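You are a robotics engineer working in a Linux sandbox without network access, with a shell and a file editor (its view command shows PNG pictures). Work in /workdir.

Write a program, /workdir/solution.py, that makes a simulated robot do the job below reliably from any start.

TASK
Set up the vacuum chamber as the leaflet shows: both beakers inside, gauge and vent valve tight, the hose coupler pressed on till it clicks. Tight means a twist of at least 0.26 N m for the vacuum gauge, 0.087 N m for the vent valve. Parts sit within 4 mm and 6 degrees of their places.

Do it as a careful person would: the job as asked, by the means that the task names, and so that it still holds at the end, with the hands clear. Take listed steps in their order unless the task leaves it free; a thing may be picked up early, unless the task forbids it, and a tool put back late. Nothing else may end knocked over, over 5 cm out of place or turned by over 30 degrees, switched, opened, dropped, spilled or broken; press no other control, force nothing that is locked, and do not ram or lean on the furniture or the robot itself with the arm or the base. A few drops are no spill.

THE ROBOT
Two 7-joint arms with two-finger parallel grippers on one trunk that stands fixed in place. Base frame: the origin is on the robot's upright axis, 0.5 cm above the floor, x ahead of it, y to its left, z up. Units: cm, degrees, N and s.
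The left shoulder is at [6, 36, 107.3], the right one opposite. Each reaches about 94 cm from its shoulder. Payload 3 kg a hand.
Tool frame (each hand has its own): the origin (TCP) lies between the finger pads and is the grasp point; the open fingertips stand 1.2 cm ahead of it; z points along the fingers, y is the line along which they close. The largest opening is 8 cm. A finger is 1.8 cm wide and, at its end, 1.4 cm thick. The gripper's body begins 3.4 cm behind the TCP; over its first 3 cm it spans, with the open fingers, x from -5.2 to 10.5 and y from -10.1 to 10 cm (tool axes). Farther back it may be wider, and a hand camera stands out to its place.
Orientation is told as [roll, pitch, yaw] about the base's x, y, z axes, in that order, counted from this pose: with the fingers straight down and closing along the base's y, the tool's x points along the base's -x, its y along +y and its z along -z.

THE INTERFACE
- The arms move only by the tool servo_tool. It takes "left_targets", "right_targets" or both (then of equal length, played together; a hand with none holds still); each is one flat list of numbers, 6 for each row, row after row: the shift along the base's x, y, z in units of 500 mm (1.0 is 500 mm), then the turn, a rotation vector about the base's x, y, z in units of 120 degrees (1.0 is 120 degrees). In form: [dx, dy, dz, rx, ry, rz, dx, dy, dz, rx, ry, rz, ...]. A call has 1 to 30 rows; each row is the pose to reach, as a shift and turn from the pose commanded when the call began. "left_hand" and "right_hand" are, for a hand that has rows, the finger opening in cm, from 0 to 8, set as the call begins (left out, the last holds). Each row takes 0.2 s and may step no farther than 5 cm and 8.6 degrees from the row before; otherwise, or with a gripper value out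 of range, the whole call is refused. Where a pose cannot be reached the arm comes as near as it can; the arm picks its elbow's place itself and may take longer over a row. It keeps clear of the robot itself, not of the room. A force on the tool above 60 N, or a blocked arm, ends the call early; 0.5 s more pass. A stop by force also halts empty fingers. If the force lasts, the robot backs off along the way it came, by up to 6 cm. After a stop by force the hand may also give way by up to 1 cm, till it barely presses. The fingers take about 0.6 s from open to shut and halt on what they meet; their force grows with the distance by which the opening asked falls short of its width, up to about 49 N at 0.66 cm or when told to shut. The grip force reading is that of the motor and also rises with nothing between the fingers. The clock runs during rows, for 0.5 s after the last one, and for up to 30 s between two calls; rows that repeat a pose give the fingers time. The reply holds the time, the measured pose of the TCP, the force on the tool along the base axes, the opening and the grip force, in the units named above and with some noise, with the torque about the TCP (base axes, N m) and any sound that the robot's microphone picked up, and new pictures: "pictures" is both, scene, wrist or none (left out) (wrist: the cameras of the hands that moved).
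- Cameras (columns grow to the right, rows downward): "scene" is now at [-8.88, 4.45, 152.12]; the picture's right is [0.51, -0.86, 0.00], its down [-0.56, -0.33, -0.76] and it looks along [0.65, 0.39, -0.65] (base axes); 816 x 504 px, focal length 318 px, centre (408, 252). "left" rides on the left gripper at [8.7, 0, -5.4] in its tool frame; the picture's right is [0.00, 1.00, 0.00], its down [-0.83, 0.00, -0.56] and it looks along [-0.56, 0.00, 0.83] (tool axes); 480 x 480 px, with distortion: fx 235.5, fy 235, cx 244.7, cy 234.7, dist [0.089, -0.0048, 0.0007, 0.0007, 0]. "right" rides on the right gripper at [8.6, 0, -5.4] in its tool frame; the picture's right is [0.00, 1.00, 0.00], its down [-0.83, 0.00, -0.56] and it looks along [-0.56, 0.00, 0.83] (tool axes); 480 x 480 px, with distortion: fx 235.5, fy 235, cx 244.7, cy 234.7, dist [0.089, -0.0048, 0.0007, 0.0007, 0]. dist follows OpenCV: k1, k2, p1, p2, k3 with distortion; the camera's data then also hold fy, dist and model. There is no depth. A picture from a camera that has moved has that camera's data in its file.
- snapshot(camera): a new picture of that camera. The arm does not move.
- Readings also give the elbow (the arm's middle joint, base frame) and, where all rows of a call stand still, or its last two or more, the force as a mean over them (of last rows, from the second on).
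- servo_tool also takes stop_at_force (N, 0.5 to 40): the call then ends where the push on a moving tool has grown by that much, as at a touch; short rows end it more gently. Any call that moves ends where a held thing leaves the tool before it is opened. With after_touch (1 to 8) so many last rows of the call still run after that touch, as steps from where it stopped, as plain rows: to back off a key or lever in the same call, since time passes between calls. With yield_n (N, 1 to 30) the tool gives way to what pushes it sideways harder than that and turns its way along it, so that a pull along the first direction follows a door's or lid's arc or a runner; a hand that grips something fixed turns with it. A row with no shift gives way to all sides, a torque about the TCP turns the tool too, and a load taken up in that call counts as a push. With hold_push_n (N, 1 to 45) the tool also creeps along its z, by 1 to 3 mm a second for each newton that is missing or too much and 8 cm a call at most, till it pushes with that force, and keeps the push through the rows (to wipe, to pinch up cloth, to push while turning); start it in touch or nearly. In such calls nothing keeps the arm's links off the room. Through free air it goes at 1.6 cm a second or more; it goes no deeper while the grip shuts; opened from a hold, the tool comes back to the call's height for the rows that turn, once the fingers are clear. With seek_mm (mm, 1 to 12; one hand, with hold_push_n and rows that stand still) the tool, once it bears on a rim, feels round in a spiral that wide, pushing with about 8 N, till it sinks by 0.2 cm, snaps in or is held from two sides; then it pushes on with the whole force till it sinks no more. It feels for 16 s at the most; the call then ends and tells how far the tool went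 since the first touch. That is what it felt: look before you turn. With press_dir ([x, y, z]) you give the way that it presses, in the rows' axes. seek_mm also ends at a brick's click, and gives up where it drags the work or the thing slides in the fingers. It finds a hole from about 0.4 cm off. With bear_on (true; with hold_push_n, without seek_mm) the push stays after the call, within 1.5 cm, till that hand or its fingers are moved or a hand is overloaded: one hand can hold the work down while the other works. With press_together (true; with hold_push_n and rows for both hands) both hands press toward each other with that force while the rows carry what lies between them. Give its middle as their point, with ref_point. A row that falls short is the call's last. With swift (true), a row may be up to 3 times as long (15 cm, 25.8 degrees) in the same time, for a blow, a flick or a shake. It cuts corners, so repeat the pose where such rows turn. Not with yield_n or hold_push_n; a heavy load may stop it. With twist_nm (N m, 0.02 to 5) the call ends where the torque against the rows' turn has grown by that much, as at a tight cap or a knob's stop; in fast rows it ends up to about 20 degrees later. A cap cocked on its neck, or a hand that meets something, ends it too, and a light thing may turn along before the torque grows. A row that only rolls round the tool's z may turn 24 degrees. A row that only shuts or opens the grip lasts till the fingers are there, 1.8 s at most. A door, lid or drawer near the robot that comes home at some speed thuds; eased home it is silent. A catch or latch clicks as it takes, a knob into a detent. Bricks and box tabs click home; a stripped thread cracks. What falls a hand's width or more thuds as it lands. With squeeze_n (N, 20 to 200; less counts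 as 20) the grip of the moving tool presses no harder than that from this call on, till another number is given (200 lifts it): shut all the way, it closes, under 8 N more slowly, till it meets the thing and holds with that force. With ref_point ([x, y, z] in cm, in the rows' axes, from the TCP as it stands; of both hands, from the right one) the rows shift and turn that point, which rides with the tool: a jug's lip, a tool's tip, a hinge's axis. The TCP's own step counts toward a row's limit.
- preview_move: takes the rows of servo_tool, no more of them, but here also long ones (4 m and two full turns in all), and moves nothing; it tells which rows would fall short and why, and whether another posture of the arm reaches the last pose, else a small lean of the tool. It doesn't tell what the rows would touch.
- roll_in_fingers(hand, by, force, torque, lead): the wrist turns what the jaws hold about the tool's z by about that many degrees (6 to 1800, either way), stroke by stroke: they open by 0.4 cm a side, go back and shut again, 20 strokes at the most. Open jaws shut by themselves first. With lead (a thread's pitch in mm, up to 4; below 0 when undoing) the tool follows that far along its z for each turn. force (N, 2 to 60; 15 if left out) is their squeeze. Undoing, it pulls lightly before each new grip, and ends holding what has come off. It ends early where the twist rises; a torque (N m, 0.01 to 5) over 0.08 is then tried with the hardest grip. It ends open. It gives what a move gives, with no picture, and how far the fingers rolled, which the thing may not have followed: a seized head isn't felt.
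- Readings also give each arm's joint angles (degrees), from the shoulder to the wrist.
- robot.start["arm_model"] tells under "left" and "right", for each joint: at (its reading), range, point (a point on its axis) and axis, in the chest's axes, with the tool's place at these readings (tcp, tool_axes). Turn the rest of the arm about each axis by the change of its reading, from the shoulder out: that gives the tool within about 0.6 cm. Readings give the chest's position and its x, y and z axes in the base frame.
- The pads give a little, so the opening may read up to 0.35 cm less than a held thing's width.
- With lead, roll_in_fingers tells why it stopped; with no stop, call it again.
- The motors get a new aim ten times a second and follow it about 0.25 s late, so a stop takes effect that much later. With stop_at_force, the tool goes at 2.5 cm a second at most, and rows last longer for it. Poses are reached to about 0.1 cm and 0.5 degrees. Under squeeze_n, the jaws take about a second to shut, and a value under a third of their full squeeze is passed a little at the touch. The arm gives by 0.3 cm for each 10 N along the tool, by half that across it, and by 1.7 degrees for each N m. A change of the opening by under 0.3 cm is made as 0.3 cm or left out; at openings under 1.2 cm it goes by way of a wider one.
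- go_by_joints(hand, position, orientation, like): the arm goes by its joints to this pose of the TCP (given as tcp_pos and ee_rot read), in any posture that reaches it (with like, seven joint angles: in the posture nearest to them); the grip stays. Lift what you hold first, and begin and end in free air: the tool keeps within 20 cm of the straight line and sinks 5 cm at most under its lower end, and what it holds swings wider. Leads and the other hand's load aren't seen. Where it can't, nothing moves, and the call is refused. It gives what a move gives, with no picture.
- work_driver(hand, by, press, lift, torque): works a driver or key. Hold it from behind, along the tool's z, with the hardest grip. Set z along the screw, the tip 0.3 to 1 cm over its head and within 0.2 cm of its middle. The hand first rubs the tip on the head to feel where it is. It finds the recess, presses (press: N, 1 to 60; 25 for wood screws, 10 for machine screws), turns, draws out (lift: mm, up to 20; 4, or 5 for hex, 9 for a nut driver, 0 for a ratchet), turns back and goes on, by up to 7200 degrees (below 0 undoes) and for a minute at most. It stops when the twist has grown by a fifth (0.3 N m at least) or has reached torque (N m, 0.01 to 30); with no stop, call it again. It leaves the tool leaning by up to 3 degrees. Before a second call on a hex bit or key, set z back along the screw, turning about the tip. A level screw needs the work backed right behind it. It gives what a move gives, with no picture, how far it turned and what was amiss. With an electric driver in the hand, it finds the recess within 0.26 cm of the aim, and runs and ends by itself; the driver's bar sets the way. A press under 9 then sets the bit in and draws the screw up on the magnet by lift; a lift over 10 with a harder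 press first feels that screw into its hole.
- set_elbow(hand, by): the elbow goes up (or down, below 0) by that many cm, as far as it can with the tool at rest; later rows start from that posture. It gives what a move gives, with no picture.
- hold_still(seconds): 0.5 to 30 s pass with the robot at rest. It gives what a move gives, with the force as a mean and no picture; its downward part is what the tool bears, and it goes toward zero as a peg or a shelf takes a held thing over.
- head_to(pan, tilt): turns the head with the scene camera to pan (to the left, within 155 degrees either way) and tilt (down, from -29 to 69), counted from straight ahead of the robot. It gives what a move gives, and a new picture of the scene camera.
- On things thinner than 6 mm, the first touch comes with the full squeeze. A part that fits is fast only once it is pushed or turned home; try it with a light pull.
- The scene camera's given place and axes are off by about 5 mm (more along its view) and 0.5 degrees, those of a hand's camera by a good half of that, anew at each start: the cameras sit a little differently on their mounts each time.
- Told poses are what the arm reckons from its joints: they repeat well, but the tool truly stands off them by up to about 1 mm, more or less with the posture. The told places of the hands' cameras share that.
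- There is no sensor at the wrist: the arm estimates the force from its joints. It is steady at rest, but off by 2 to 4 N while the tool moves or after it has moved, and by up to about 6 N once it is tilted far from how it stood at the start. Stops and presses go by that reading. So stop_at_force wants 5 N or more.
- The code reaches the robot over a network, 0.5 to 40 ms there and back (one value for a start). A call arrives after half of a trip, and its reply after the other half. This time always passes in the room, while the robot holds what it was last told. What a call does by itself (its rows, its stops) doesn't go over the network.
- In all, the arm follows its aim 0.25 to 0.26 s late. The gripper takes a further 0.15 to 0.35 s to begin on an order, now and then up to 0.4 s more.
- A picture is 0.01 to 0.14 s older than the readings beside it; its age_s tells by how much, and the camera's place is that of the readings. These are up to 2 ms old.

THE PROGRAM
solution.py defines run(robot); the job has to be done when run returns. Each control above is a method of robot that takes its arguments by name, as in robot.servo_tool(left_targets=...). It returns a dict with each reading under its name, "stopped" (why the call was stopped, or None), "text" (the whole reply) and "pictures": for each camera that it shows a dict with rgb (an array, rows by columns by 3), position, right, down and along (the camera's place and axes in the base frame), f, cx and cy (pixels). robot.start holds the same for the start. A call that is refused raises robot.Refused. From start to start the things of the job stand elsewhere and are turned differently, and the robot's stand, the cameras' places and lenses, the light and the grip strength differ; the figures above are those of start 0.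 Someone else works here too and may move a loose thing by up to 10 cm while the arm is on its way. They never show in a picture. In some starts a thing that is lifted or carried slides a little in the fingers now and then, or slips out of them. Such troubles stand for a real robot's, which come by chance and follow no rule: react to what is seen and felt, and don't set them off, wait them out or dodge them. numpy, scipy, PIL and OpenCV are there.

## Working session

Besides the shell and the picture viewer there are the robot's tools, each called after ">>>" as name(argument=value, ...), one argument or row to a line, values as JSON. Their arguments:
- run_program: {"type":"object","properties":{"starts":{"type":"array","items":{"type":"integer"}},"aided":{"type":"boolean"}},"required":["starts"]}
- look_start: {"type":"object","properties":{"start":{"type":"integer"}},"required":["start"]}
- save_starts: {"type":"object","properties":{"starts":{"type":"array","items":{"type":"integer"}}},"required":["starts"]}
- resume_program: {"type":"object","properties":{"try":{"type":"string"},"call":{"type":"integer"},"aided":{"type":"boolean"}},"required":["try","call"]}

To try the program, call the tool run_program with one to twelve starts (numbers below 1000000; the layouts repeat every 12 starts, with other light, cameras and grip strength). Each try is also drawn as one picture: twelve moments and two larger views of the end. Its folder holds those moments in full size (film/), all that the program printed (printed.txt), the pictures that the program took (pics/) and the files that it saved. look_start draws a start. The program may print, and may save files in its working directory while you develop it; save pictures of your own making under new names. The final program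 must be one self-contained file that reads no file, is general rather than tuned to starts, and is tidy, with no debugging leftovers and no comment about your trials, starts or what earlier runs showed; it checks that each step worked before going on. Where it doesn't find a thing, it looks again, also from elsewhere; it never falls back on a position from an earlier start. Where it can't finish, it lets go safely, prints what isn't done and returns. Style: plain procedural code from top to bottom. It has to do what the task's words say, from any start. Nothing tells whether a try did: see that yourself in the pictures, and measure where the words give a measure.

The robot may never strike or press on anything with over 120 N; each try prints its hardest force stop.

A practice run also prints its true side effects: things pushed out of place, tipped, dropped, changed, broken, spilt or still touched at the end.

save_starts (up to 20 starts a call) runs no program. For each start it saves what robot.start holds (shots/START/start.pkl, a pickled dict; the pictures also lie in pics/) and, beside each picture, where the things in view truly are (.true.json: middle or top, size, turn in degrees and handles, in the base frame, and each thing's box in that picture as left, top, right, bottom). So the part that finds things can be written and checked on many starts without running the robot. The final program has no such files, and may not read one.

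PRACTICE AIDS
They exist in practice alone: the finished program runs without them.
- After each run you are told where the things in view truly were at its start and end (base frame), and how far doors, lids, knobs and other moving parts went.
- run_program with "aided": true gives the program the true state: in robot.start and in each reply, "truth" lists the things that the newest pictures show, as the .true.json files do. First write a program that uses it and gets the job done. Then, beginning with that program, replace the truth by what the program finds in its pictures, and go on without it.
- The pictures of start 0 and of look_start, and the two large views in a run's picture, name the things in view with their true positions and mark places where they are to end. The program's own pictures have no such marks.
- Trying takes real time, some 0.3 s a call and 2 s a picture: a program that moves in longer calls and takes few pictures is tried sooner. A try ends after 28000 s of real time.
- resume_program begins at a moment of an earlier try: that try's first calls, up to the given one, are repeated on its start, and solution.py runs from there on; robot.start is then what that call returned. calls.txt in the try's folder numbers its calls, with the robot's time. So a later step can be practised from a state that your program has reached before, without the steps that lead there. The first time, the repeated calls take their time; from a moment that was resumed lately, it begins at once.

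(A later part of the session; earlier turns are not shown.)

```bash
cd /workdir/dev; ls; wc -l sol/*.py; cat build.sh; cat sol/a_head.py sol/b_shapes.py
```

```text
base.py
bench.py
build.sh
cal7.pkl
calib.py
dbg.py
e1.py
e10.py
e11.py
e2.py
e3.py
e4.py
e5.py
e6.py
e7.py
e8.py
e9.py
fit0.py
lg
lib.py
loads018.pkl
meas.py
meas2.py
mont.py
slides.py
sol
sol_018
t1.py
t10.py
t2.py
t3.py
t4.py
t5.py
t6.py
t7.py
t8.py
t9.py
tab1.py
v1.py
v2.py
vs.py
worlds.pkl
zoom.py
   85 sol/a_head.py
  228 sol/b_shapes.py
  276 sol/c_vision.py
  145 sol/d_arms.py
  201 sol/e_plan.py
  514 sol/f_steps.py
   81 sol/z_debug.py
 1530 total
#!/bin/sh
cd /workdir/dev/sol
cat a_head.py b_shapes.py c_vision.py d_arms.py e_plan.py f_steps.py > ../lib.py
if [ "$1" = final ]; then cp ../lib.py /workdir/solution.py; else cat ../lib.py z_debug.py > /workdir/solution.py; fi
python3 -c "import ast;ast.parse(open('/workdir/solution.py').read())"
"""Sets up the vacuum chamber in the leaflet's order: carrier, beakers, gasket, lid, gauge, valve, coupler.

Parts are found in the hand cameras' pictures by their colours and measured by fitting their outlines.
Lengths are in cm, angles in degrees; a pose is a position p and a rotation matrix R in the base frame.
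"""
import cv2
import numpy as np
from scipy.spatial import cKDTree
from scipy.spatial.transform import Rotation

X, Y, Z = np.eye(3)
LEVEL = np.eye(3)
HANDS = ('left', 'right')
SIDE = {'left': 1, 'right': -1}

# What is known of the robot and the room; run() fills it.
world = {}


class Setback(Exception):
    """An attempt went wrong; the step can be tried again."""


class Unfinished(Exception):
    """A step of the job could not be done."""


# ---------------------------------------------------------------- geometry

def rot(vector):
    return Rotation.from_rotvec(vector, degrees=True).as_matrix()


def rotvec(R):
    return Rotation.from_matrix(R).as_rotvec(degrees=True)


def length(vectors):
    return np.linalg.norm(vectors, axis=-1)


def unit(vector):
    return vector / max(length(vector), 1e-9)


def heading(angle):
    return np.array([np.cos(np.radians(angle)), np.sin(np.radians(angle)), 0.0])


def bearing(vector):
    return np.degrees(np.arctan2(vector[1], vector[0]))


def wrap(angle, period=360.0):
    return (angle + period / 2) % period - period / 2


def angle_between(a, b):
    return np.degrees(np.arccos(np.clip(unit(a) @ unit(b), -1, 1)))


def apart(a, b):
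    """Distance as seen from above."""
    return length((a - b)[..., :2])


def at_height(p, z):
    return np.array([p[0], p[1], z])


def compose(a, b):
    """Pose b, given in the frame of pose a, in the frame that a is given in."""
    return a[0] + a[1] @ b[0], a[1] @ b[1]


def relative(a, b):
    """Pose b in the frame of pose a."""
    return (b[0] - a[0]) @ a[1], a[1].T @ b[1]


def circle(centre, radius, count, frame=LEVEL):
    angles = (np.arange(count) + 0.5) * 2 * np.pi / count
    return np.asarray(centre, float) + radius * np.stack([np.cos(angles), np.sin(angles)], 1) @ frame[:, :2].T


# ---------------------------------------------------------------- shapes of the parts
# A part's frame has its origin at the foot and z along its axis. An outline is a tuple of arrays with
# a row for each edge point: place, direction of the edge, direction into the part, the colour that
# grows in that direction, and whether the eye can see the point.

LIGHT = np.array([0.58, 0.58, 0.58])
RED = np.array([0.82, -0.41, -0.41])
GREEN = np.array([-0.5, 0.8, -0.3])
BLUE = np.array([-0.6, -0.17, 0.78])
BRASS = np.array([0.7, 0.1, -0.7])
BLACK = np.array([0.2, -0.75, -0.6])
ANY = np.zeros(3)
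ABOUT_Y = np.array([Z, X, Y]).T

POT_RIM, POT_FLOOR, SOCKET, SOCKET_FLOOR = 10.5, 0.5, 4.6, 0.5
GASKET_SKIRT, BAR_TOP, PORT_SPACING, NIPPLE_FOOT = 1.0, 3.8, 6.0, 4.2


def join(*outlines):
    return tuple(np.concatenate(column) for column in zip(*outlines))


def only(outline, keep):
    return outline[:4] + (outline[4] & keep,)


def line(a, b, inward, colour, count, seen=True):
    a, b = np.asarray(a, float), np.asarray(b, float)
    ones = np.ones((count, 1))
    points = a + (np.arange(count)[:, None] + 0.5) / count * (b - a)
    return points, ones * (b - a) / length(b - a), ones * inward, ones * colour, np.full(count, bool(seen))


def ring(centre, radius, colour, count, frame=LEVEL):
    out = circle(np.zeros(3), 1, count, frame)
    return (centre + radius * out, np.cross(frame[:, 2], out), -out, np.tile(colour, (count, 1)),
            np.ones(count, bool))


def facing(outline, eye):
    """For each point of a ring, how much its outer wall is turned to the eye."""
    sight = eye - outline[0]
    return -np.sum(outline[2] * sight, 1) / length(sight)


def half(outline, eye, near):
    """The near (1) or far (-1) half of a ring."""
    return only(outline, near * facing(outline, eye) > 0.08)


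def rim(centre, radius, end, colour, count, eye, frame=LEVEL):
    """The silhouette of a cylinder's upper (1) or lower (-1) end."""
    edge = ring(centre, radius, colour, count, frame)
    wall, face = facing(edge, eye), end * (eye - centre) @ frame[:, 2]
    return edge[0], edge[1], edge[2] - end * frame[:, 2], edge[3], (wall * face < 0) & (np.abs(wall) > 0.08)


def flanks(a, radius_a, b, radius_b, colour, count, eye):
    """The two straight sides of a cone's silhouette."""
    a, b = np.asarray(a, float), np.asarray(b, float)
    axis = (b - a) / length(b - a)
    height = (eye - a) @ axis
    toward = eye - a - height * axis
    cos = (radius_a + (radius_b - radius_a) * height / length(b - a)) / length(toward)
    seen, cos, toward = abs(cos) < 0.9, np.clip(cos, -0.9, 0.9), toward / length(toward)
    outs = [cos * toward + side * np.sqrt(1 - cos ** 2) * np.cross(axis, toward) for side in (-1, 1)]
    return join(*[line(a + radius_a * out, b + radius_b * out, -out, colour, count, seen) for out in outs])


def behind(outline, eye, centre, radius, top):
    """Which points an upright pillar hides."""
    points, sight = outline[0], eye - outline[0]
    exit_at = np.clip((top - points[:, 2]) / np.maximum(sight[:, 2], 1e-6), 0, 1)
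    nearest = np.sum((centre - points)[:, :2] * sight[:, :2], 1) / np.maximum(length(sight[:, :2]) ** 2, 1e-6)
    return apart(points + np.clip(nearest, 0, exit_at)[:, None] * sight, centre) < radius


def pot_outline(eye):
    return join(ring(POT_RIM * Z, 8.6, LIGHT, 48), ring(POT_RIM * Z, 8.25, -LIGHT, 48),
                flanks(Z, 8.55, 9 * Z, 8.55, ANY, 8, eye))


def carrier_outline(eye):
    plate = join(rim(0.45 * Z, 7.95, 1, LIGHT, 40, eye), rim(0 * Z, 7.95, -1, LIGHT, 40, eye),
                 *[ring(side * SOCKET * X + 1.6 * Z, radius, colour, 24)
                   for side in (-1, 1) for radius, colour in ((2.22, -LIGHT), (2.63, LIGHT))])
    return join(only(plate, ~behind(plate, eye, 0 * Z, 1.2, 9)), ring(9 * Z, 0.9, ANY, 12),
                flanks(7.4 * Z, 0.9, 8.8 * Z, 0.9, ANY, 3, eye), flanks(3 * Z, 0.7, 6.5 * Z, 0.7, ANY, 4, eye))


def beaker_outline(eye):
    return join(rim(8 * Z, 2.6, 1, LIGHT, 28, eye), rim(0 * Z, 2.03, -1, BLUE, 20, eye),
                only(half(ring(8 * Z, 2.48, -LIGHT, 28), eye, 1), eye[2] > 9),
                flanks(0.5 * Z, 2.07, 7.5 * Z, 2.56, ANY, 10, eye),
                only(half(ring(4.45 * Z, 2.35, -BLUE, 20), eye, 1), eye[2] > 6))


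def gasket_outline(eye):
    return join(rim(1.6 * Z, 9.3, 1, RED, 48, eye), rim(0 * Z, 9.3, -1, RED, 48, eye),
                half(ring(1.6 * Z, 7.8, -RED, 48), eye, 1), half(ring(Z, 7.8, -RED, 48), eye, -1))


def lid_outline(eye):
    top, nipple = BAR_TOP * Z, PORT_SPACING * X
    bar = join(*[line(top + s * 1.2 * Y - 7.5 * X, top + s * 1.2 * Y + 7.5 * X, -s * Y, LIGHT, 20) for s in (-1, 1)],
               *[line(top + s * 7.5 * X - 1.2 * Y, top + s * 7.5 * X + 1.2 * Y, -s * X, LIGHT, 5) for s in (-1, 1)],
               ring(top, 0.7, -LIGHT, 14), ring(top - nipple, 0.52, -LIGHT, 14))
    return join(only(bar, ~behind(bar, eye, nipple, 0.95, 6.1)), rim(nipple + 6 * Z, 0.44, 1, BRASS, 10, eye),
                flanks(nipple + 4.6 * Z, 0.5, nipple + 5.8 * Z, 0.5, BRASS, 4, eye),
                rim(1.6 * Z, 9.6, 1, ANY, 24, eye), rim(0.6 * Z, 9.6, -1, ANY, 24, eye))


def holder_outline(eye):
    edges = []
    for out, reach, along, count in ((Y, 2.4, 8.2 * X, 16), (-Y, 2.4, 8.2 * X, 16), (X, 8.2, 2.4 * Y, 10), (-X, 8.2, 2.4 * Y, 10)):
        middle = reach * out + 2 * Z * (eye @ out < reach)
        edges.append(line(middle - along, middle + along, -out, BRASS, count))
    return join(*edges)


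def coupler_outline(eye):
    return join(rim(4 * Z, 1.0, 1, BLUE, 20, eye), half(ring(2.05 * Z, 1.05, BLUE, 20), eye, 1),
                flanks(2.2 * Z, 1.05, 3.8 * Z, 1.05, BLUE, 5, eye), flanks(0.2 * Z, 1.05, 1.8 * Z, 1.05, ANY, 5, eye),
                flanks(3.07 * Z + 1.2 * Y, 0.42, 3.07 * Z + 2.1 * Y, 0.42, BRASS, 4, eye))


def stem_outline(thread, hexagon, eye):
    return join(rim(0 * Z, thread - 0.08, -1, BRASS, 14, eye), flanks(0.2 * Z, thread, 0.8 * Z, thread, BRASS, 3, eye),
                flanks(1.1 * Z, hexagon, 2.2 * Z, hexagon, BRASS, 4, eye))


def gauge_outline(eye):
    middle = 4.8 * Z
    case = join(*[rim(middle + s * 1.1 * Y, 2.5, s, BLACK, 36, eye, ABOUT_Y) for s in (-1, 1)],
                flanks(middle - 1.1 * Y, 2.5, middle + 1.1 * Y, 2.5, BLACK, 4, eye))
    stem = stem_outline(0.6, 0.85, eye)
    return join(only(case, (np.abs(case[0][:, 0]) > 1.2) | (case[0][:, 2] > 4.8)), only(stem, angle_between(eye, Z) > 30))


def valve_outline(eye):
    stem = stem_outline(0.42, 0.75, eye)
    return join(rim(3.2 * Z, 1.5, -1, GREEN, 24, eye), rim(4.8 * Z, 1.38, 1, GREEN, 24, eye),
                flanks(3.4 * Z, 1.5, 4.5 * Z, 1.5, GREEN, 5, eye), only(stem, angle_between(eye, Z) > 35))


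def steps(start, stop, spacing=1.2):
    return np.linspace(start, stop, int(np.ceil(abs(stop - start) / spacing)) + 1)


def drum(radius, low, high, bore=0.0, centre=0 * Z, frame=LEVEL):
    """Points on the wall and the upper end of a cylinder."""
    rings = [(radius, z) for z in steps(low, high)] + [(r, high) for r in steps(bore, radius)[:-1]]
    return np.concatenate([circle(centre + z * frame[:, 2], r, int(5.3 * r) + 4, frame) for r, z in rings])


def block(half_length, half_width, top):
    return np.array([(x, y, z) for x in steps(-half_length, half_length) for y in steps(-half_width, half_width)
                     for z in (top - 1.2, top)])


def stroke(a, b):
    return np.linspace(a, b, 16)


def lying(height, rise=0.0):
    """A rest with the part's axis along x and its y upward."""
    return rot(-rise * Y) @ np.array([Y, Z, X]).T, height


STANDING = (LEVEL, 0.0)

# Middle and spread of each colour as log lightness, warmth and greenness against the grey of the fingers.
COLOURS = {
    'white': ((0.15, 0.04, 0.0), (0.4, 0.13, 0.06)),
    'steel': ((-0.9, 0.0, 0.0), (0.8, 0.1, 0.05)),
    'black': ((-1.1, 0.0, -0.02), (0.55, 0.1, 0.05)),
    'red': ((-0.65, 1.1, -0.3), (0.6, 0.5, 0.28)),
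    'green': ((-0.85, -0.12, 0.6), (0.7, 0.4, 0.22)),
    'sky': ((-0.7, -0.64, 0.11), (0.7, 0.17, 0.11)),
    'cobalt': ((-0.6, -1.0, -0.08), (0.6, 0.3, 0.14)),
    'brass': ((-0.5, 1.0, 0.27), (0.7, 0.42, 0.14)),
    'wood': ((-0.2, 0.8, 0.08), (0.5, 0.38, 0.2)),
}

# outline: see above; body and clear: points on the opaque and the transparent surface; rests: how the part can sit
# on the table, as (R, height of its origin); paint: patches of one colour, as (points, radius around them, colour).
SHAPES = {
    'gasket': dict(outline=gasket_outline, rests=[STANDING], body=[drum(9.3, 0, 1.6, 7.8)],
                   paint=[(circle(1.5 * Z, 8.55, 60), 0.6, 'red')]),
    'carrier': dict(outline=carrier_outline, rests=[STANDING],
                    body=[drum(7.95, 0, 0.45), drum(0.9, 1, 9), *[drum(2.6, 1.6, 1.6, 2.6, s * SOCKET * X) for s in (-1, 1)]],
                    paint=[([0.5 * Z], 7.7, 'white')], spins=range(0, 180, 20)),
    'pot': dict(outline=pot_outline, rests=[STANDING], body=[drum(8.5, 0, POT_RIM, 8.5)],
                paint=[(circle(POT_RIM * Z, 8.42, 160), 0.25, 'white'), ([POT_RIM * Z], 8.3, 'steel')]),
    'holder': dict(outline=holder_outline, rests=[STANDING], body=[block(8.2, 2.4, 2)],
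                   paint=[(stroke(2 * Z - 6 * X, 2 * Z + 6 * X), 2.2, 'wood')]),
    'lid': dict(outline=lid_outline, rests=[STANDING],
                body=[block(7.5, 1.2, BAR_TOP), drum(0.6, 4, 6, 0, PORT_SPACING * X)], clear=[drum(9.6, 0, 1.6)],
                paint=[(stroke(BAR_TOP * Z - 6.4 * X, BAR_TOP * Z + 4 * X), 1.1, 'white'),
                       ([PORT_SPACING * X + 4.6 * Z], 0.6, 'brass')]),
    'beaker': dict(outline=beaker_outline, rests=[STANDING, lying(2.03, 4.1)],
                   body=[drum(2.2, 0, 3.5, 2.2), drum(2.6, 4.5, 8, 2.6)],
                   paint=[([1.2 * Z], 1.8, 'sky'), (circle(7.5 * Z, 2.3, 30), 0.4, 'white')]),
    'coupler': dict(outline=coupler_outline, rests=[(LEVEL, 2.0)],
                    body=[drum(1.05, 0, 4), drum(0.45, 1, 4, 0, 3.07 * Z, ABOUT_Y)],
                    paint=[([3.3 * Z], 0.9, 'cobalt'), ([3.07 * Z + 1.7 * Y], 0.45, 'brass')]),
    'gauge': dict(outline=gauge_outline, rests=[lying(1.1)],
                  body=[drum(0.8, 0, 2.3), *[drum(2.5, -s * 1.1, s * 1.1, 0, 4.8 * Z, ABOUT_Y) for s in (-1, 1)]],
                  paint=[([4.8 * Z + 0.8 * Y], 2.4, 'black'), (stroke(0.5 * Z, 1.7 * Z), 0.6, 'brass')]),
    'valve': dict(outline=valve_outline, rests=[lying(1.5)], body=[drum(0.7, 0, 3), drum(1.5, 3.2, 4.8)],
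                  paint=[([4 * Z], 1.1, 'green'), (stroke(0.6 * Z, 2 * Z), 0.55, 'brass')]),
}


def pose_of(part):
    return part['p'], part['R']


def body(part, see_through=True):
    shape = SHAPES[part['kind']]
    points = np.concatenate(shape['body'] + (shape.get('clear', []) if see_through else []))
    return part['p'] + world['scale'] * points @ part['R'].T


def middle(part):
    return body(part, see_through=False).mean(0)
```

```bash
cd /workdir/dev; cat sol/c_vision.py
```

```text
# ---------------------------------------------------------------- measuring in pictures

ON_SUPPORT = np.array([1, 1, 0.02, 0.2, 0.2, 15])
ANY_HEIGHT = np.array([1, 1, 1, 0.2, 0.2, 15])
ANY_POSE = np.array([1, 1, 1, 6, 6, 15])
CELL = 0.33
TABLE_AREA = np.array([[42, -72], [102, 90]])


def camera(view):
    """A picture's eye and axes, corrected for how the camera sits on its mount."""
    error = world['mount'][view['hand']]
    axes = np.array([view['right'], view['down'], view['along']]).T
    return view['position'] + axes @ error[:3], axes @ rot(error[3:])


def project(view, points):
    eye, axes = camera(view)
    local = (points - eye) @ axes
    depth = np.maximum(local[..., 2], 0.01)
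    x, y = np.clip(local[..., 0] / depth, -2, 2), np.clip(local[..., 1] / depth, -2, 2)
    k1, k2, p1, p2 = view.get('dist', np.zeros(4))[:4]
    r2 = x * x + y * y
    gain = 1 + r2 * (k1 + k2 * r2)
    u = x * gain + 2 * p1 * x * y + p2 * (r2 + 2 * x * x)
    v = y * gain + 2 * p2 * x * y + p1 * (r2 + 2 * y * y)
    return np.stack([u * view['f'] + view['cx'], v * view.get('fy', view['f']) + view['cy']], -1)


def make_view(picture, hand, p, R, gap):
    """A picture together with the mask of its pixels that the gripper leaves free."""
    image = cv2.GaussianBlur(picture['rgb'].astype(np.float32), (0, 0), 0.6)
    view = dict(picture, hand=hand, p=p, R=R, gap=gap, image=image, contrast=18 * np.sqrt(image + 5))
    free = np.pad(np.ones(np.subtract(picture['rgb'].shape[:2], 2), np.uint8), 1)
    sections = [(1.0, (-0.1, 1.1), 1.2), (1.1, (-0.1, 1.9), -1.0), (1.4, (0.3, 3.5), -3.6)]
    solids = [[(x, side * (gap / 2 + y), z) for width, across, z in sections[i:i + 2] for x in (-width, width) for y in across]
              for side in (-1, 1) for i in (0, 1)]
    solids.append([(x, y, -3.3) for x in (-9, 2.5) for y in (-8, 0, 8)])
    for corners in solids:
        pixels = np.round(project(view, p + np.array(corners) @ R.T)).astype(np.int32)
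        cv2.fillConvexPoly(free, cv2.convexHull(pixels), 0)
    view['free'] = cv2.erode(free, np.ones((7, 7), np.uint8))
    return view


def sample(image, pixels):
    return cv2.remap(image, pixels.astype(np.float32), None, cv2.INTER_CUBIC, borderMode=cv2.BORDER_REPLICATE)


def in_sight(view, pixels):
    columns, rows = np.moveaxis(np.clip(np.round(pixels), 0, np.subtract(view['free'].shape[::-1], 1)).astype(int), -1, 0)
    return view['free'][rows, columns] > 0


def outline_in(view, part):
    """A part's outline in the base frame, as the picture should show it."""
    eye = (camera(view)[0] - part['p']) @ part['R'] / world['scale']
    points, along, inward, colour, seen = SHAPES[part['kind']]['outline'](eye)
    R = part['R'].T
    return part['p'] + world['scale'] * points @ R, along @ R, inward @ R, colour, seen


def unhidden(view, part, others):
    """Which points of a part's outline no other part covers."""
    points = outline_in(view, part)[0]
    sight = camera(view)[0] - points
    sight /= length(sight)[:, None]
    clear = np.ones(len(points), bool)
    for other in others:
        if apart(other['p'], part['p']) < 28:
            offsets = body(other, see_through=False)[None] - points[:, None]
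            ahead = np.einsum('ijk,ik->ij', offsets, sight)
            clear &= ~np.any((ahead > 1.3) & (length(offsets) ** 2 - ahead ** 2 < 0.7 ** 2), 1)
    return clear


def find_edges(view, part, clear, reach):
    """Seeks the picture's edges within `reach` steps across the outline. A step is a pixel, but 0.07 cm at least.

    Gives the points, their shift in steps per cm of movement, the shifts that are wanted and their weights.
    """
    points, along, inward, colour, seen = outline_in(view, part)
    nudged = project(view, points + 0.01 * np.stack(np.broadcast_arrays(0 * points, along, inward, X, Y, Z)))
    pixels, moved = nudged[0], (nudged[1:] - nudged[0]) / 0.01
    use = seen & clear & in_sight(view, pixels) & (length(moved[0]) > 0.5)
    if use.sum() < 5:
        return None
    points, colour, pixels, moved = points[use], colour[use], pixels[use], moved[:, use]
    step = np.maximum(0.07 * view['f'] / length(points - view['position']), 1)[:, None]
    tangent = moved[0] / length(moved[0])[:, None]
    normal = tangent[:, ::-1] * [1, -1]
    normal *= np.where(np.sum(normal * moved[1], 1) < 0, -1, 1)[:, None]
    offsets = np.arange(-reach - 1.5, reach + 1.51, 0.5)
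    profile = 0
    for aside in (-2, -1, 0, 1, 2):
        grid = pixels[:, None] + step[:, None] * (offsets[:, None] * normal[:, None] + aside * tangent[:, None])
        profile = profile + sample(view['contrast'], grid) / 5
    slope = profile[:, 4:] - profile[:, :-4]
    slope = np.where(colour.any(1)[:, None], np.sum(slope * colour[:, None], 2), length(slope) - 1.5)
    before, peak, after, offsets = slope[:, :-2], slope[:, 1:-1], slope[:, 2:], offsets[3:-3]
    merit = np.where((peak >= before) & (peak > after), peak, 0) * np.exp(-(offsets / reach) ** 2)
    best = np.arange(len(points)), np.argmax(merit, 1)
    bend = np.minimum(before[best] - 2 * peak[best] + after[best], -1e-6)
    weight = np.clip((peak[best] - 2) / 10, 0, 1) * (merit[best] > 0)
    shift = np.where(weight > 0, offsets[best[1]] + 0.25 * (before[best] - after[best]) / bend, 0)
    return points, np.sum(moved[2:] * normal, 2).T / step, shift, weight


def fit(parts, views, slack=ON_SUPPORT, reaches=(6, 4, 3, 2), frame=None, calibrate=False):
    """Moves the parts till their outlines lie on the pictures' edges.

    slack tells how far they may shift along and turn about the axes of the pose `frame`, or upright axes at their
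    foot. With calibrate, the cameras' mounts and the parts' scale are fitted too. Each part is given `match`, the
    share of its outline that was found.
    """
    frames = [frame or (part['p'], LEVEL) for part in parts]
    shared = np.array([0.3, 0.3, 0.3, 0.4, 0.4, 0.4] * 2 + [0.03]) * (1 if calibrate else 1e-6)
    prior = np.concatenate([slack] * len(parts) + [shared]) ** -2.0
    first = 6 * len(parts)
    pairs = [(i, view, unhidden(view, part, [o for name, o in world['parts'].items() if name != part['name']]))
             for i, part in enumerate(parts) for view in views]
    total = np.zeros(len(prior))
    for reach in reaches:
        rows = []
        for i, view, clear in pairs:
            edges = find_edges(view, parts[i], clear, reach)
            if edges is None:
                continue
            points, gain, shift, weight = edges
            eye, axes = camera(view)
            (pivot, turned), mount = frames[i], first + 6 * HANDS.index(view['hand'])
            jacobian = np.zeros((len(points), len(prior)))
            jacobian[:, 6 * i:6 * i + 6] = np.hstack([gain @ turned, np.radians(np.cross(points - pivot, gain)) @ turned])
            jacobian[:, mount:mount + 6] = -np.hstack([gain @ axes, np.radians(np.cross(points - eye, gain)) @ axes])
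            jacobian[:, -1] = np.sum((points - parts[i]['p']) * gain, 1)
            rows.append((jacobian, shift, weight, np.full(len(points), i)))
        if not rows:
            for part in parts:
                part['match'] = 0.0
            return
        jacobian, shift, weight, owner = join(*rows)
        step = np.zeros(len(prior))
        for softness in (0.6, 0.4, 0.25, 0.25):
            trust = weight / (1 + ((shift - jacobian @ step) / (softness * reach)) ** 2) ** 2
            step = np.linalg.solve(jacobian.T @ (jacobian * trust[:, None]) + np.diag(prior),
                                   jacobian.T @ (trust * shift) - prior * total)
        total += step
        for part, (pivot, turned), change in zip(parts, frames, step[:first].reshape(-1, 6)):
            turn = rot(turned @ change[3:])
            part['p'], part['R'] = pivot + turn @ (part['p'] - pivot) + turned @ change[:3], turn @ part['R']
        for hand, change in zip(HANDS, step[first:-1].reshape(2, 6)):
            world['mount'][hand] += change
        world['scale'] *= 1 + step[-1]
    found = (np.abs(shift - jacobian @ step) < 1) * np.minimum(1, 3 * weight)
    for i, part in enumerate(parts):
        part['match'] = found[owner == i].sum() / (np.sum(owner == i) + 6)


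# ---------------------------------------------------------------- finding parts

def hues(pixels):
    """Log lightness, warmth and greenness."""
    return np.log(10 + np.maximum(pixels, 0)) @ np.array([[1 / 3, 1, -0.5], [1 / 3, 0, 1], [1 / 3, -1, -0.5]], np.float32)


def finger_grey(view):
    points = np.array([(1.0, side * (view['gap'] / 2 + y), z) for side in (-1, 1) for y, z in ((1.2, -1.6), (1.5, -2.2), (1.8, -2.6))])
    return hues(sample(view['image'], project(view, view['p'] + points[None] @ view['R'].T)))[0]


def map_places(area, height):
    x, y = np.meshgrid(*[np.arange(low, high, CELL) for low, high in area.T], indexing='ij')
    return np.stack([x, y, np.full(x.shape, height)], -1)


def merged(views, places, measure):
    """A measure of each place's hues, averaged over the pictures that show the place."""
    total, weights = np.zeros(places.shape[:2]), np.full(places.shape[:2], 0.01)
    for view in views:
        pixels = project(view, places)
        sight = camera(view)[0] - places
        weight = in_sight(view, pixels) * (sight[..., 2] / length(sight)) ** 3
        total += weight * measure(hues(sample(view['image'], pixels)) - world['grey'][view['hand']])
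        weights += weight
    return (total / weights).astype(np.float32)


def colour_map(views, places, colour):
    """How well each place has the colour."""
    centre, spread = COLOURS[colour]
    return merged(views, places, lambda hue: (1 + length((hue - centre) / spread) ** 2 / 4) ** -3)


def patch_kernel(points, radius):
    """Weighs a patch of a map against a band around it."""
    span = int((length(points[:, :2]).max() + radius + 1.6) / CELL)
    cells = np.stack(np.mgrid[-span:span + 1, -span:span + 1], -1) * CELL
    outside = cKDTree(points[:, :2]).query(cells)[0] - radius
    patch, band = outside < 0, (outside > 0.25) & (outside < min(0.6 + radius, 1.5))
    return (patch / patch.sum() - 0.7 * band / band.sum()).astype(np.float32)


def likely_poses(kind, R0, height, views, area, count=3):
    """The poses at `height`, turned from R0 about the upright, in which the part's paint agrees best with the pictures."""
    yaws = np.arange(0, 360, 15)
    scores = 1.0
    for points, radius, colour in SHAPES[kind]['paint']:
        points = world['scale'] * np.array(points) @ R0.T
        likeness = colour_map(views, map_places(area, height + points[:, 2].mean()), colour)
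        contrast = [cv2.filter2D(likeness, -1, patch_kernel(points @ rot(yaw * Z).T, radius)) for yaw in yaws]
        scores = scores * np.maximum(contrast, 0.01)
    places, best, turn = map_places(area, height), scores.max(0), scores.argmax(0)
    poses, least = [], 0.15 * best.max()
    for _ in range(count):
        cell = np.unravel_index(np.argmax(best), best.shape)
        if best[cell] > least:
            poses.append((places[cell], rot(yaws[turn[cell]] * Z) @ R0, best[cell] ** (1 / len(SHAPES[kind]['paint']))))
        best[apart(places, places[cell]) < 3] = 0
    return poses


def best_views(views, p, count=4):
    views = [view for view in views if in_sight(view, project(view, p))]
    return sorted(views, key=lambda view: length(view['position'] - p) + apart(view['position'], p))[:count]


def find(name, views, area, slack=ON_SUPPORT, rests=None):
    """The pose of the named part within `area` that best explains the pictures, as a new part, or None."""
    kind = name.split()[-1]
    twins = [middle(o) for other, o in world['parts'].items() if o['kind'] == kind and other != name]
    best, best_merit = None, 0.0
    for R0, height in rests or SHAPES[kind]['rests']:
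        for p, R, paint in likely_poses(kind, R0, world['table'] + height * world['scale'], views, area):
            for spin in SHAPES[kind].get('spins', [0]):
                trial = dict(name=name, kind=kind, p=p, R=R @ rot(spin * Z))
                fit([trial], best_views(views, middle(trial)), slack)
                if trial['match'] * paint > best_merit and all(apart(middle(trial), twin) > 4 for twin in twins):
                    best, best_merit = trial, trial['match'] * paint
    return best


def map_table(views):
    """The outline of the green table top."""
    places = map_places(TABLE_AREA, world['table'])
    parts = np.concatenate([body(part) for part in world['parts'].values()])
    from_parts = cKDTree(parts[:, :2]).query(places[..., :2])[0]
    tint = merged(views, places, lambda hue: hue[..., 2] - hue[..., 1] / 2)
    bare = tint > 0.55 * np.median(tint[(from_parts > 3) & (from_parts < 6)])
    bare = cv2.morphologyEx(bare.astype(np.uint8), cv2.MORPH_OPEN, np.ones((9, 9), np.uint8))
    patches = cv2.connectedComponents(bare)[1]
    top = np.isin(patches, patches[(from_parts < 4) & (bare > 0)]) | (from_parts < CELL)
    columns, rows = cv2.convexHull(cv2.findNonZero(top.astype(np.uint8)))[:, 0].T
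    world['edge'] = places[rows, columns, :2].astype(np.float32)


def trace_hose(views):
    """Follows the hose from the coupler to where it has left the parts behind."""
    coupler = world['parts']['coupler']
    start, hose = coupler['p'] + coupler['R'] @ (2.2 * Y + 3.07 * Z), []
    direction = coupler['R'][:, 1]
    for _ in range(12):
        turns = [(turn, sag) for turn in range(-24, 25, 8) for sag in (-0.8, -0.4, 0, 0.2)]
        ends = np.array([start + 2 * rot(turn * Z) @ direction + sag * Z for turn, sag in turns])
        ends[:, 2] = np.maximum(ends[:, 2], world['table'] + 0.4)
        stretches = np.linspace(start, ends, 5)[1:]
        best = np.argmax(colour_map(views, stretches, 'white').mean(0) - 0.002 * np.abs(turns).sum(1))
        hose.append(stretches[:, best])
        start, direction = ends[best], rot(turns[best][0] * Z) @ direction
    world['hose'] = np.concatenate(hose)


def inside_table(p):
    """How far a place lies within the table's edge."""
    return cv2.pointPolygonTest(world['edge'], (float(p[0]), float(p[1])), True)
```

```bash
cd /workdir/dev; cat sol/d_arms.py sol/e_plan.py
```

```text
# ---------------------------------------------------------------- moving the arms

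DOWN = np.diag([-1.0, 1.0, -1.0])
SHOULDER = {hand: np.array([6, 36 * SIDE[hand], 107.3]) for hand in HANDS}
YAW_RANGE = 152


def tool_axes(yaw, lean=0.0):
    """The camera looks toward `yaw`; the fingers lean the same way by `lean` and close level."""
    return rot(lean * heading(yaw - 90)) @ rot(yaw * Z) @ DOWN


def middle_yaw(hand, p):
    """The yaw at which the last joint is in the middle of its range."""
    return bearing(p - SHOULDER[hand]) - 45 * SIDE[hand]


def swing_and_yaw(hand, p, R):
    swing = angle_between(R[:, 2], -Z) * heading(bearing(R[:, 2]) - 90)
    centre = middle_yaw(hand, p)
    return swing, centre + wrap(bearing(-(rot(-swing) @ R)[:, 0]) - centre)


def between(hand, start, end, step=4.5, turn=7.5):
    """The poses of a straight move that turns the way the last joint allows."""
    (swing0, yaw0), (swing1, yaw1) = swing_and_yaw(hand, *start), swing_and_yaw(hand, *end)
    count = int(max(length(end[0] - start[0]) / step, (length(swing1 - swing0) + abs(yaw1 - yaw0)) / turn)) + 1
    return [(start[0] + t * (end[0] - start[0]), rot(swing0 + t * (swing1 - swing0)) @ tool_axes(yaw0 + t * (yaw1 - yaw0)))
            for t in np.arange(1, count + 1) / count]


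def reading(hand, name):
    return np.array(world['reply'][f'{hand}_{name}'], float)


def measured(hand):
    return reading(hand, 'tcp_pos'), Rotation.from_euler('xyz', reading(hand, 'ee_rot'), degrees=True).as_matrix() @ DOWN


def rows_for(hand, poses):
    p0, R0 = world['aim'][hand]
    return [float(value) for p, R in poses for value in (*(p - p0) / 50, *rotvec(R @ R0.T) / 120)]


def play(hand, poses, opening=None, **options):
    """One call of servo_tool. Tells whether a touch or twist that was asked for ended it."""
    start = world['aim'][hand]
    if opening is not None:
        options[hand + '_hand'] = float(opening)
    reply = world['reply'] = world['robot'].servo_tool(**{hand + '_targets': rows_for(hand, poses)}, **options)
    stopped, (p, R) = reply['stopped'] or '', measured(hand)
    fell_short = 'out of reach' in reply['text']
    if 'lies on the row' in stopped:
        way = unit(poses[-1][0] - start[0])
        world['aim'][hand] = start[0] + (p - start[0]) @ way * way, poses[-1][1]
    else:
        world['aim'][hand] = (p, R) if stopped or fell_short else poses[-1]
    if world['load']:
        name, hold = world['load']
        world['parts'][name]['p'], world['parts'][name]['R'] = compose((p, R), hold)
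    if 'left the tool' in stopped:
        world['load'] = None
    if stopped and 'asked' not in stopped:
        raise Setback(stopped)
    if fell_short and not stopped and (length(p - poses[-1][0]) > 1.5 or length(rotvec(R @ poses[-1][1].T)) > 5):
        raise Setback('a pose was out of reach')
    return bool(stopped)


def move(hand, p, R=None, step=4.5, turn=7.5, **options):
    poses = between(hand, world['aim'][hand], (p, world['aim'][hand][1] if R is None else R), step, turn)
    count = min(30, int(150 / turn))
    return any(play(hand, poses[i:i + count], **options) for i in range(0, len(poses), count))


def shift(hand, by, **options):
    return move(hand, world['aim'][hand][0] + by, **options)


def stay(hand, rows=2, **options):
    play(hand, [world['aim'][hand]] * rows, **options)


def correct(hand, p, R, **options):
    """Shifts the aim so that the tool, sagging as it does now, comes to a nearby pose."""
    (aim_p, aim_R), (now_p, now_R) = world['aim'][hand], measured(hand)
    return move(hand, aim_p + p - now_p, R @ now_R.T @ aim_R, **options)


def picture(hand):
    stay(hand, pictures='wrist')
    return make_view(world['reply']['pictures'][hand], hand, *measured(hand), float(reading(hand, 'finger_gap')))


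def hand_boxes(gap):
    """Fingers, palm, camera and wrist as boxes in the tool frame: their low and high corners."""
    fingers = [sorted([(-width, side * gap / 2, back), (width, side * (gap / 2 + thick), front)], key=lambda c: c[1])
               for side in (-1, 1) for width, thick, back, front in ((0.9, 1.45, -1, 1.2), (1.1, 2.0, -2.2, -1), (1.2, 2.6, -3.4, -2.2))]
    boxes = np.array(fingers + [[(-3, -10.2, -10), (3, 10.2, -3.4)], [(0, -2.6, -9), (10.5, 2.6, -3.6)], [(-5.2, -5.2, -24), (5.2, 5.2, -5)]])
    return boxes.min(1), boxes.max(1)


def hand_corners(gap=8.0):
    low, high = hand_boxes(gap)
    return np.concatenate([np.where([i & 1, i & 2, i & 4], high, low) for i in range(8)])


def obstacles(*left_out):
    """Points of everything on the table but the named parts."""
    points = [body(part) for name, part in world['parts'].items() if name not in left_out]
    return np.concatenate(points + ([] if 'coupler' in left_out else [world['hose']]))


def route(hand, start, end, load=None):
    """The corners of a way that rises, passes over everything and comes down. load: a name and its hold."""
    points = hand_corners()
    if load:
        p, R = load[1]
        points = np.concatenate([points, body(dict(world['parts'][load[0]], p=p, R=R))])
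    hang = max(-(points @ R[2]).min() for _, R in [start] + between(hand, start, end, 100, 20))
    top = obstacles(*(load or ())[:1])[:, 2].max(initial=world['table'] + 12)
    height = max(top + 3 + hang, min(start[0][2], end[0][2]))
    return [(at_height(start[0], max(height, start[0][2])), start[1]), (at_height(end[0], max(height, end[0][2])), end[1]), end]


def travel(hand, p, R, opening=None):
    rise, across, _ = route(hand, world['aim'][hand], (p, R), world['load'])
    poses = between(hand, world['aim'][hand], rise, 2.5) + between(hand, rise, across, 3.5 if world['load'] else 4.5)
    for i in range(0, len(poses), 20):
        play(hand, poses[i:i + 20], opening)
    if across[0][2] - p[2] > 0.05 and move(hand, p, R, step=1.0, stop_at_force=15):
        raise Setback('the hand met something on its way down')


def park(hand):
    if apart(world['aim'][hand][0], SHOULDER[hand] + (34, 12 * SIDE[hand], 0)) > 1:
        travel(hand, SHOULDER[hand] + (34, 12 * SIDE[hand], 4), tool_axes(0))


def use(hand):
    """Gives the table to one hand."""
    park(HANDS[1 - HANDS.index(hand)])
    world['hand'] = hand


# ---------------------------------------------------------------- choosing grasps and places

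ALL_ROUND = np.arange(0, 360, 15)

# Where the fingers take a part: height on its axis, width, yaws against its x axis, distance of a wall from the axis.
UPRIGHT_GRIPS = {
    'pot': [(9.0, 0.45, ALL_ROUND, 8.42)],
    'carrier': [(8.3, 1.8, ALL_ROUND, 0)],
    'beaker': [(7.2, 5.15, ALL_ROUND, 0)],
    'gasket': [(1.45, 1.5, ALL_ROUND, 8.55)],
    'lid': [(3.2, 2.4, (0, 180), 0)],
    'gauge': [(6.0, 2.2, (0, 180), 0)],
    'valve': [(4.4, 3.0, ALL_ROUND, 0)],
    'coupler': [(3.4, 2.1, (70, 90, 110, 250, 270, 290), 0)],
}
# For a part on its side: height on its axis, width, yaws against that axis, whether it can be stood up from this grip.
LYING_GRIPS = {
    'beaker': [(6.6, 5.05, (0, 180), True)],
    'gauge': [(4.8, 5.0, (0, 180), True), (4.8, 5.0, (-45, -22, 22, 45, 135, 158, 202, 225), False),
              (1.4, 1.7, (0, 180), False)],
    'valve': [(4.0, 3.0, (0, 180), True), (2.4, 4.8, (90, 270), False), (1.6, 1.5, (0, 180), False)],
    'coupler': [(1.2, 2.1, (0, 180), True)],
}
SQUEEZE = {'carrier': 40, 'beaker': 25, 'gasket': 40}


def nearer_hand(p):
    return min(HANDS, key=lambda hand: apart(p, SHOULDER[hand]))


def wrist_of(hand, p, R):
    """With the elbow up: the wrist's centre, its distance from the shoulder, its bend and its roll."""
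    upper, fore, tool = 32.66, 39.28, R[:, 2]
    flange = p - 20.7 * tool
    forearm = heading(bearing(flange - SHOULDER[hand]))
    for _ in range(4):
        wrist = flange - 8.8 * unit(forearm - forearm @ tool * tool)
        stretch, out = length(wrist - SHOULDER[hand]), unit(wrist - SHOULDER[hand])
        up = unit(Z - out[2] * out)
        slope = np.arccos(np.clip((fore ** 2 + stretch ** 2 - upper ** 2) / (2 * fore * stretch), -1, 1)) + np.radians(12.1)
        forearm, under = np.cos(slope) * out - np.sin(slope) * up, -np.sin(slope) * out - np.cos(slope) * up
    return wrist, stretch, angle_between(forearm, tool), angle_between(tool - tool @ forearm * forearm, under)


def posture_cost(hand, p, R):
    """0 for an easy pose, more near the arm's limits, infinite beyond them."""
    _, stretch, bend, roll = wrist_of(hand, p, R)
    twist = abs(swing_and_yaw(hand, p, R)[1] - middle_yaw(hand, p))
    if stretch > 71.2 or bend < 12 or roll > 125 or twist > YAW_RANGE:
        return np.inf
    return max(stretch - 67, 0) / 3 + max(30 - bend, 0) / 10 + max(roll - 80, 0) / 30 + (twist / YAW_RANGE) ** 4


def clearance(hand, p, R, gap, points):
    """The least distance of the hand and the wrist from the points and the table."""
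    low, high = hand_boxes(gap)
    wrist = wrist_of(hand, p, R)[0]
    local = (points[length(points - p) < 24] - p) @ R
    outside = length(np.maximum(np.maximum(low - local[:, None], local[:, None] - high), 0))
    above = (p + hand_corners(gap) @ R.T)[:, 2] - world['table']
    fingertips = hand_corners(gap)[:, 2] > -1.1
    return min(outside.min(initial=9), length(points - wrist).min() - 7.5, wrist[2] - world['table'] - 8,
               above[~fingertips].min(), 9 if above.min() > 0.1 else 0)


def spot_cost(hand, p, R, gap, points):
    """How awkward it is to come down on a pose from above."""
    cost = max(posture_cost(hand, p, R), posture_cost(hand, at_height(p, max(p[2] + 8, points[:, 2].max() + 8)), R))
    if np.isinf(cost):
        return cost
    room = clearance(hand, p, R, gap, points)
    corners = p + hand_corners(gap) @ R.T
    beyond = max(corners[:, 0].max() - 92, 0) + max(corners[:, 1].max() - world['edge'][:, 1].max(), 0)
    return np.inf if room < 0.15 else cost + 0.8 / room + beyond / 2


def grasps(part):
    """The tool poses that take a part, as (p, R, width, lean, good for placing)."""
    scale, axis = world['scale'], part['R'][:, 2]
    if abs(axis[2]) > 0.7:
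        for height, width, yaws, wall in UPRIGHT_GRIPS[part['kind']]:
            for yaw in bearing(part['R'][:, 0]) + np.array(yaws):
                for side in (-1, 1) if wall else (0,):
                    p = part['p'] + scale * (height * axis + side * wall * unit(np.cross(axis, heading(yaw))))
                    for lean in (0, -12, 12, -22, 22, -35, 35):
                        yield p, tool_axes(yaw, lean), scale * width, lean, True
    else:
        for height, width, yaws, good in LYING_GRIPS.get(part['kind'], []):
            for yaw in bearing(axis) + np.array(yaws):
                for lean in (0, -20, 20, -35, -45, -52, -60):
                    p = part['p'] + scale * height * axis
                    lowest = world['table'] + 0.25 + 1.2 * np.cos(np.radians(lean)) + 0.9 * np.sin(np.radians(abs(lean)))
                    yield at_height(p, max(p[2], lowest)), tool_axes(yaw, lean), scale * width, lean, good


def picks(part, hands):
    """The ways to take a part, cheapest first."""
    points, found = obstacles(part['name']), []
    for p, R, width, lean, good in grasps(part):
        for hand in hands:
            costs = [(spot_cost(hand, p, R, min(width + spare, 8), points) + 1 / spare, min(width + spare, 8)) for spare in (2.2, 1.0)]
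            cost, opening = min(costs)
            if np.isfinite(cost):
                upright = abs(part['R'][2, 2]) > 0.7
                found.append(dict(hand=hand, grasp=(p, R), width=width, opening=opening, lean=lean, good=good,
                                  cost=cost + abs(lean) / (15 if upright else 60) + (not good)))
    return sorted(found, key=lambda pick: pick['cost'])


def in_reach(hand, poses):
    rows = []
    for start, end in zip([world['aim'][hand]] + poses, poses):
        rows += between(hand, start, end, 30, 60)
    try:
        return 'fall short' not in world['robot'].preview_move(**{hand + '_targets': rows_for(hand, rows[:30])})['text']
    except world['robot'].Refused:
        return False


def transfers(name, goals, hands=HANDS, final=True):
    """The cheapest ways to bring a part to one of the goals, which are (p, R, cost)."""
    part, points, plans = world['parts'][name], obstacles(name), []
    for pick in picks(part, hands):
        hold = relative(pose_of(part), pick['grasp'])
        for p, R, extra in goals:
            bound = plans[11]['total'] if len(plans) > 11 else np.inf
            release = compose((p, R), hold)
            if pick['cost'] + extra >= bound or release[1][2, 2] > -0.55 or (final and not pick['good']):
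                continue
            cost = spot_cost(pick['hand'], *release, min(pick['width'] + 1.0, 8), points)
            if np.isfinite(cost):
                turn = length(rotvec(release[1] @ pick['grasp'][1].T))
                plans.append(dict(pick, name=name, goal=(p, R), release=release, total=pick['cost'] + extra + cost + turn / 360))
                plans.sort(key=lambda plan: plan['total'])
    return plans[:12]


def first_in_reach(plans):
    """The first plan that the arm can follow from where it is."""
    for plan in plans:
        hand, grasp = plan['hand'], plan['grasp']
        load = plan['name'], relative(grasp, pose_of(world['parts'][plan['name']]))
        carry = [plan['release']] if plan['name'] == 'pot' else route(hand, grasp, plan['release'], load)
        if in_reach(hand, route(hand, world['aim'][hand], grasp)[1:] + carry):
            return plan
    return None


def footprint(part):
    points = body(part)
    return apart(points, points.mean(0)).max()


def table_spots(part, spacing, *left_out):
    """Places on the table, with the room that the part would have there, and a tree of what is in the way."""
    others = cKDTree(obstacles(part['name'], *left_out)[:, :2])
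    x, y = np.meshgrid(np.arange(50, 86, spacing), np.arange(-60, 66, spacing))
    places = np.stack([x.ravel(), y.ravel(), np.full(x.size, world['table'])], 1)
    room = np.minimum(others.query(places[:, :2])[0], [inside_table(p) - 1 for p in places]) - footprint(part)
    return places[room > 1], room[room > 1], others


def resting_goals(part, R0, height, next_hands, away_from=None):
    """Free places on the table where the part, in this rest, is easy for one of the next hands to take again."""
    places, room, _ = table_spots(part, 2.0)
    reach = np.min([apart(places, SHOULDER[hand]) for hand in next_hands], 0)
    costs = 6 / np.minimum(room, 12) + np.maximum(reach - 66, 0) / 4 + apart(places, part['p']) / 60
    costs += np.maximum(apart(places, SHOULDER[nearer_hand(part['p'])]) - 76, 0)
    if away_from is not None:
        costs += np.maximum(26 - apart(places, away_from), 0)
    goals, points = [], obstacles(part['name'])
    for _ in range(min(4, len(places))):
        i = np.argmin(costs)
        for yaw in ALL_ROUND[::2]:
            trial = dict(part, p=0 * Z, R=rot(yaw * Z) @ R0)
            trial['p'] = at_height(places[i] - middle(trial), world['table'] + height * world['scale'])
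            again = [spot_cost(hand, p, R, min(width + 2, 8), points) for p, R, width, lean, good in grasps(trial)
                     for hand in next_hands if lean == -45 and good and R[:, 2] @ trial['R'][:, 2] < 0]
            goals.append((trial['p'], trial['R'], costs[i] + 2 * min(again, default=0)))
        costs[apart(places, places[i]) < 8] += 10
    return [goal for goal in goals if np.isfinite(goal[2])]


def pot_cost(places, hands=HANDS):
    """How awkward places are for these arms, which have to reach the pot from above."""
    left, right = (apart(places, SHOULDER[hand]) for hand in HANDS)
    return np.maximum(left - 73, 0) + ('right' in hands) * np.maximum(right - 75, 0) / 3


def pot_goals(*left_out):
    """The best places to which the pot could be slid in a straight line, were the named parts not there."""
    pot = world['parts']['pot']
    places, room, others = table_spots(pot, 1.0, *world['installed'], *left_out)
    costs = pot_cost(places) + 4 / np.minimum(room, 6) + apart(places, pot['p']) / 20
    least = min(others.query(pot['p'][:2])[0], footprint(pot) + 0.8)
    for share in np.linspace(0.15, 0.9, 12):
        costs[others.query((pot['p'] + share * (places - pot['p']))[:, :2])[0] < least] = np.inf
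    order = [i for i in np.argsort(costs)[:12] if np.isfinite(costs[i]) and pot_cost(places[i]) < pot_cost(pot['p']) - 1]
    return [(at_height(places[i], pot['p'][2]), pot['R'], costs[i]) for i in order]
```

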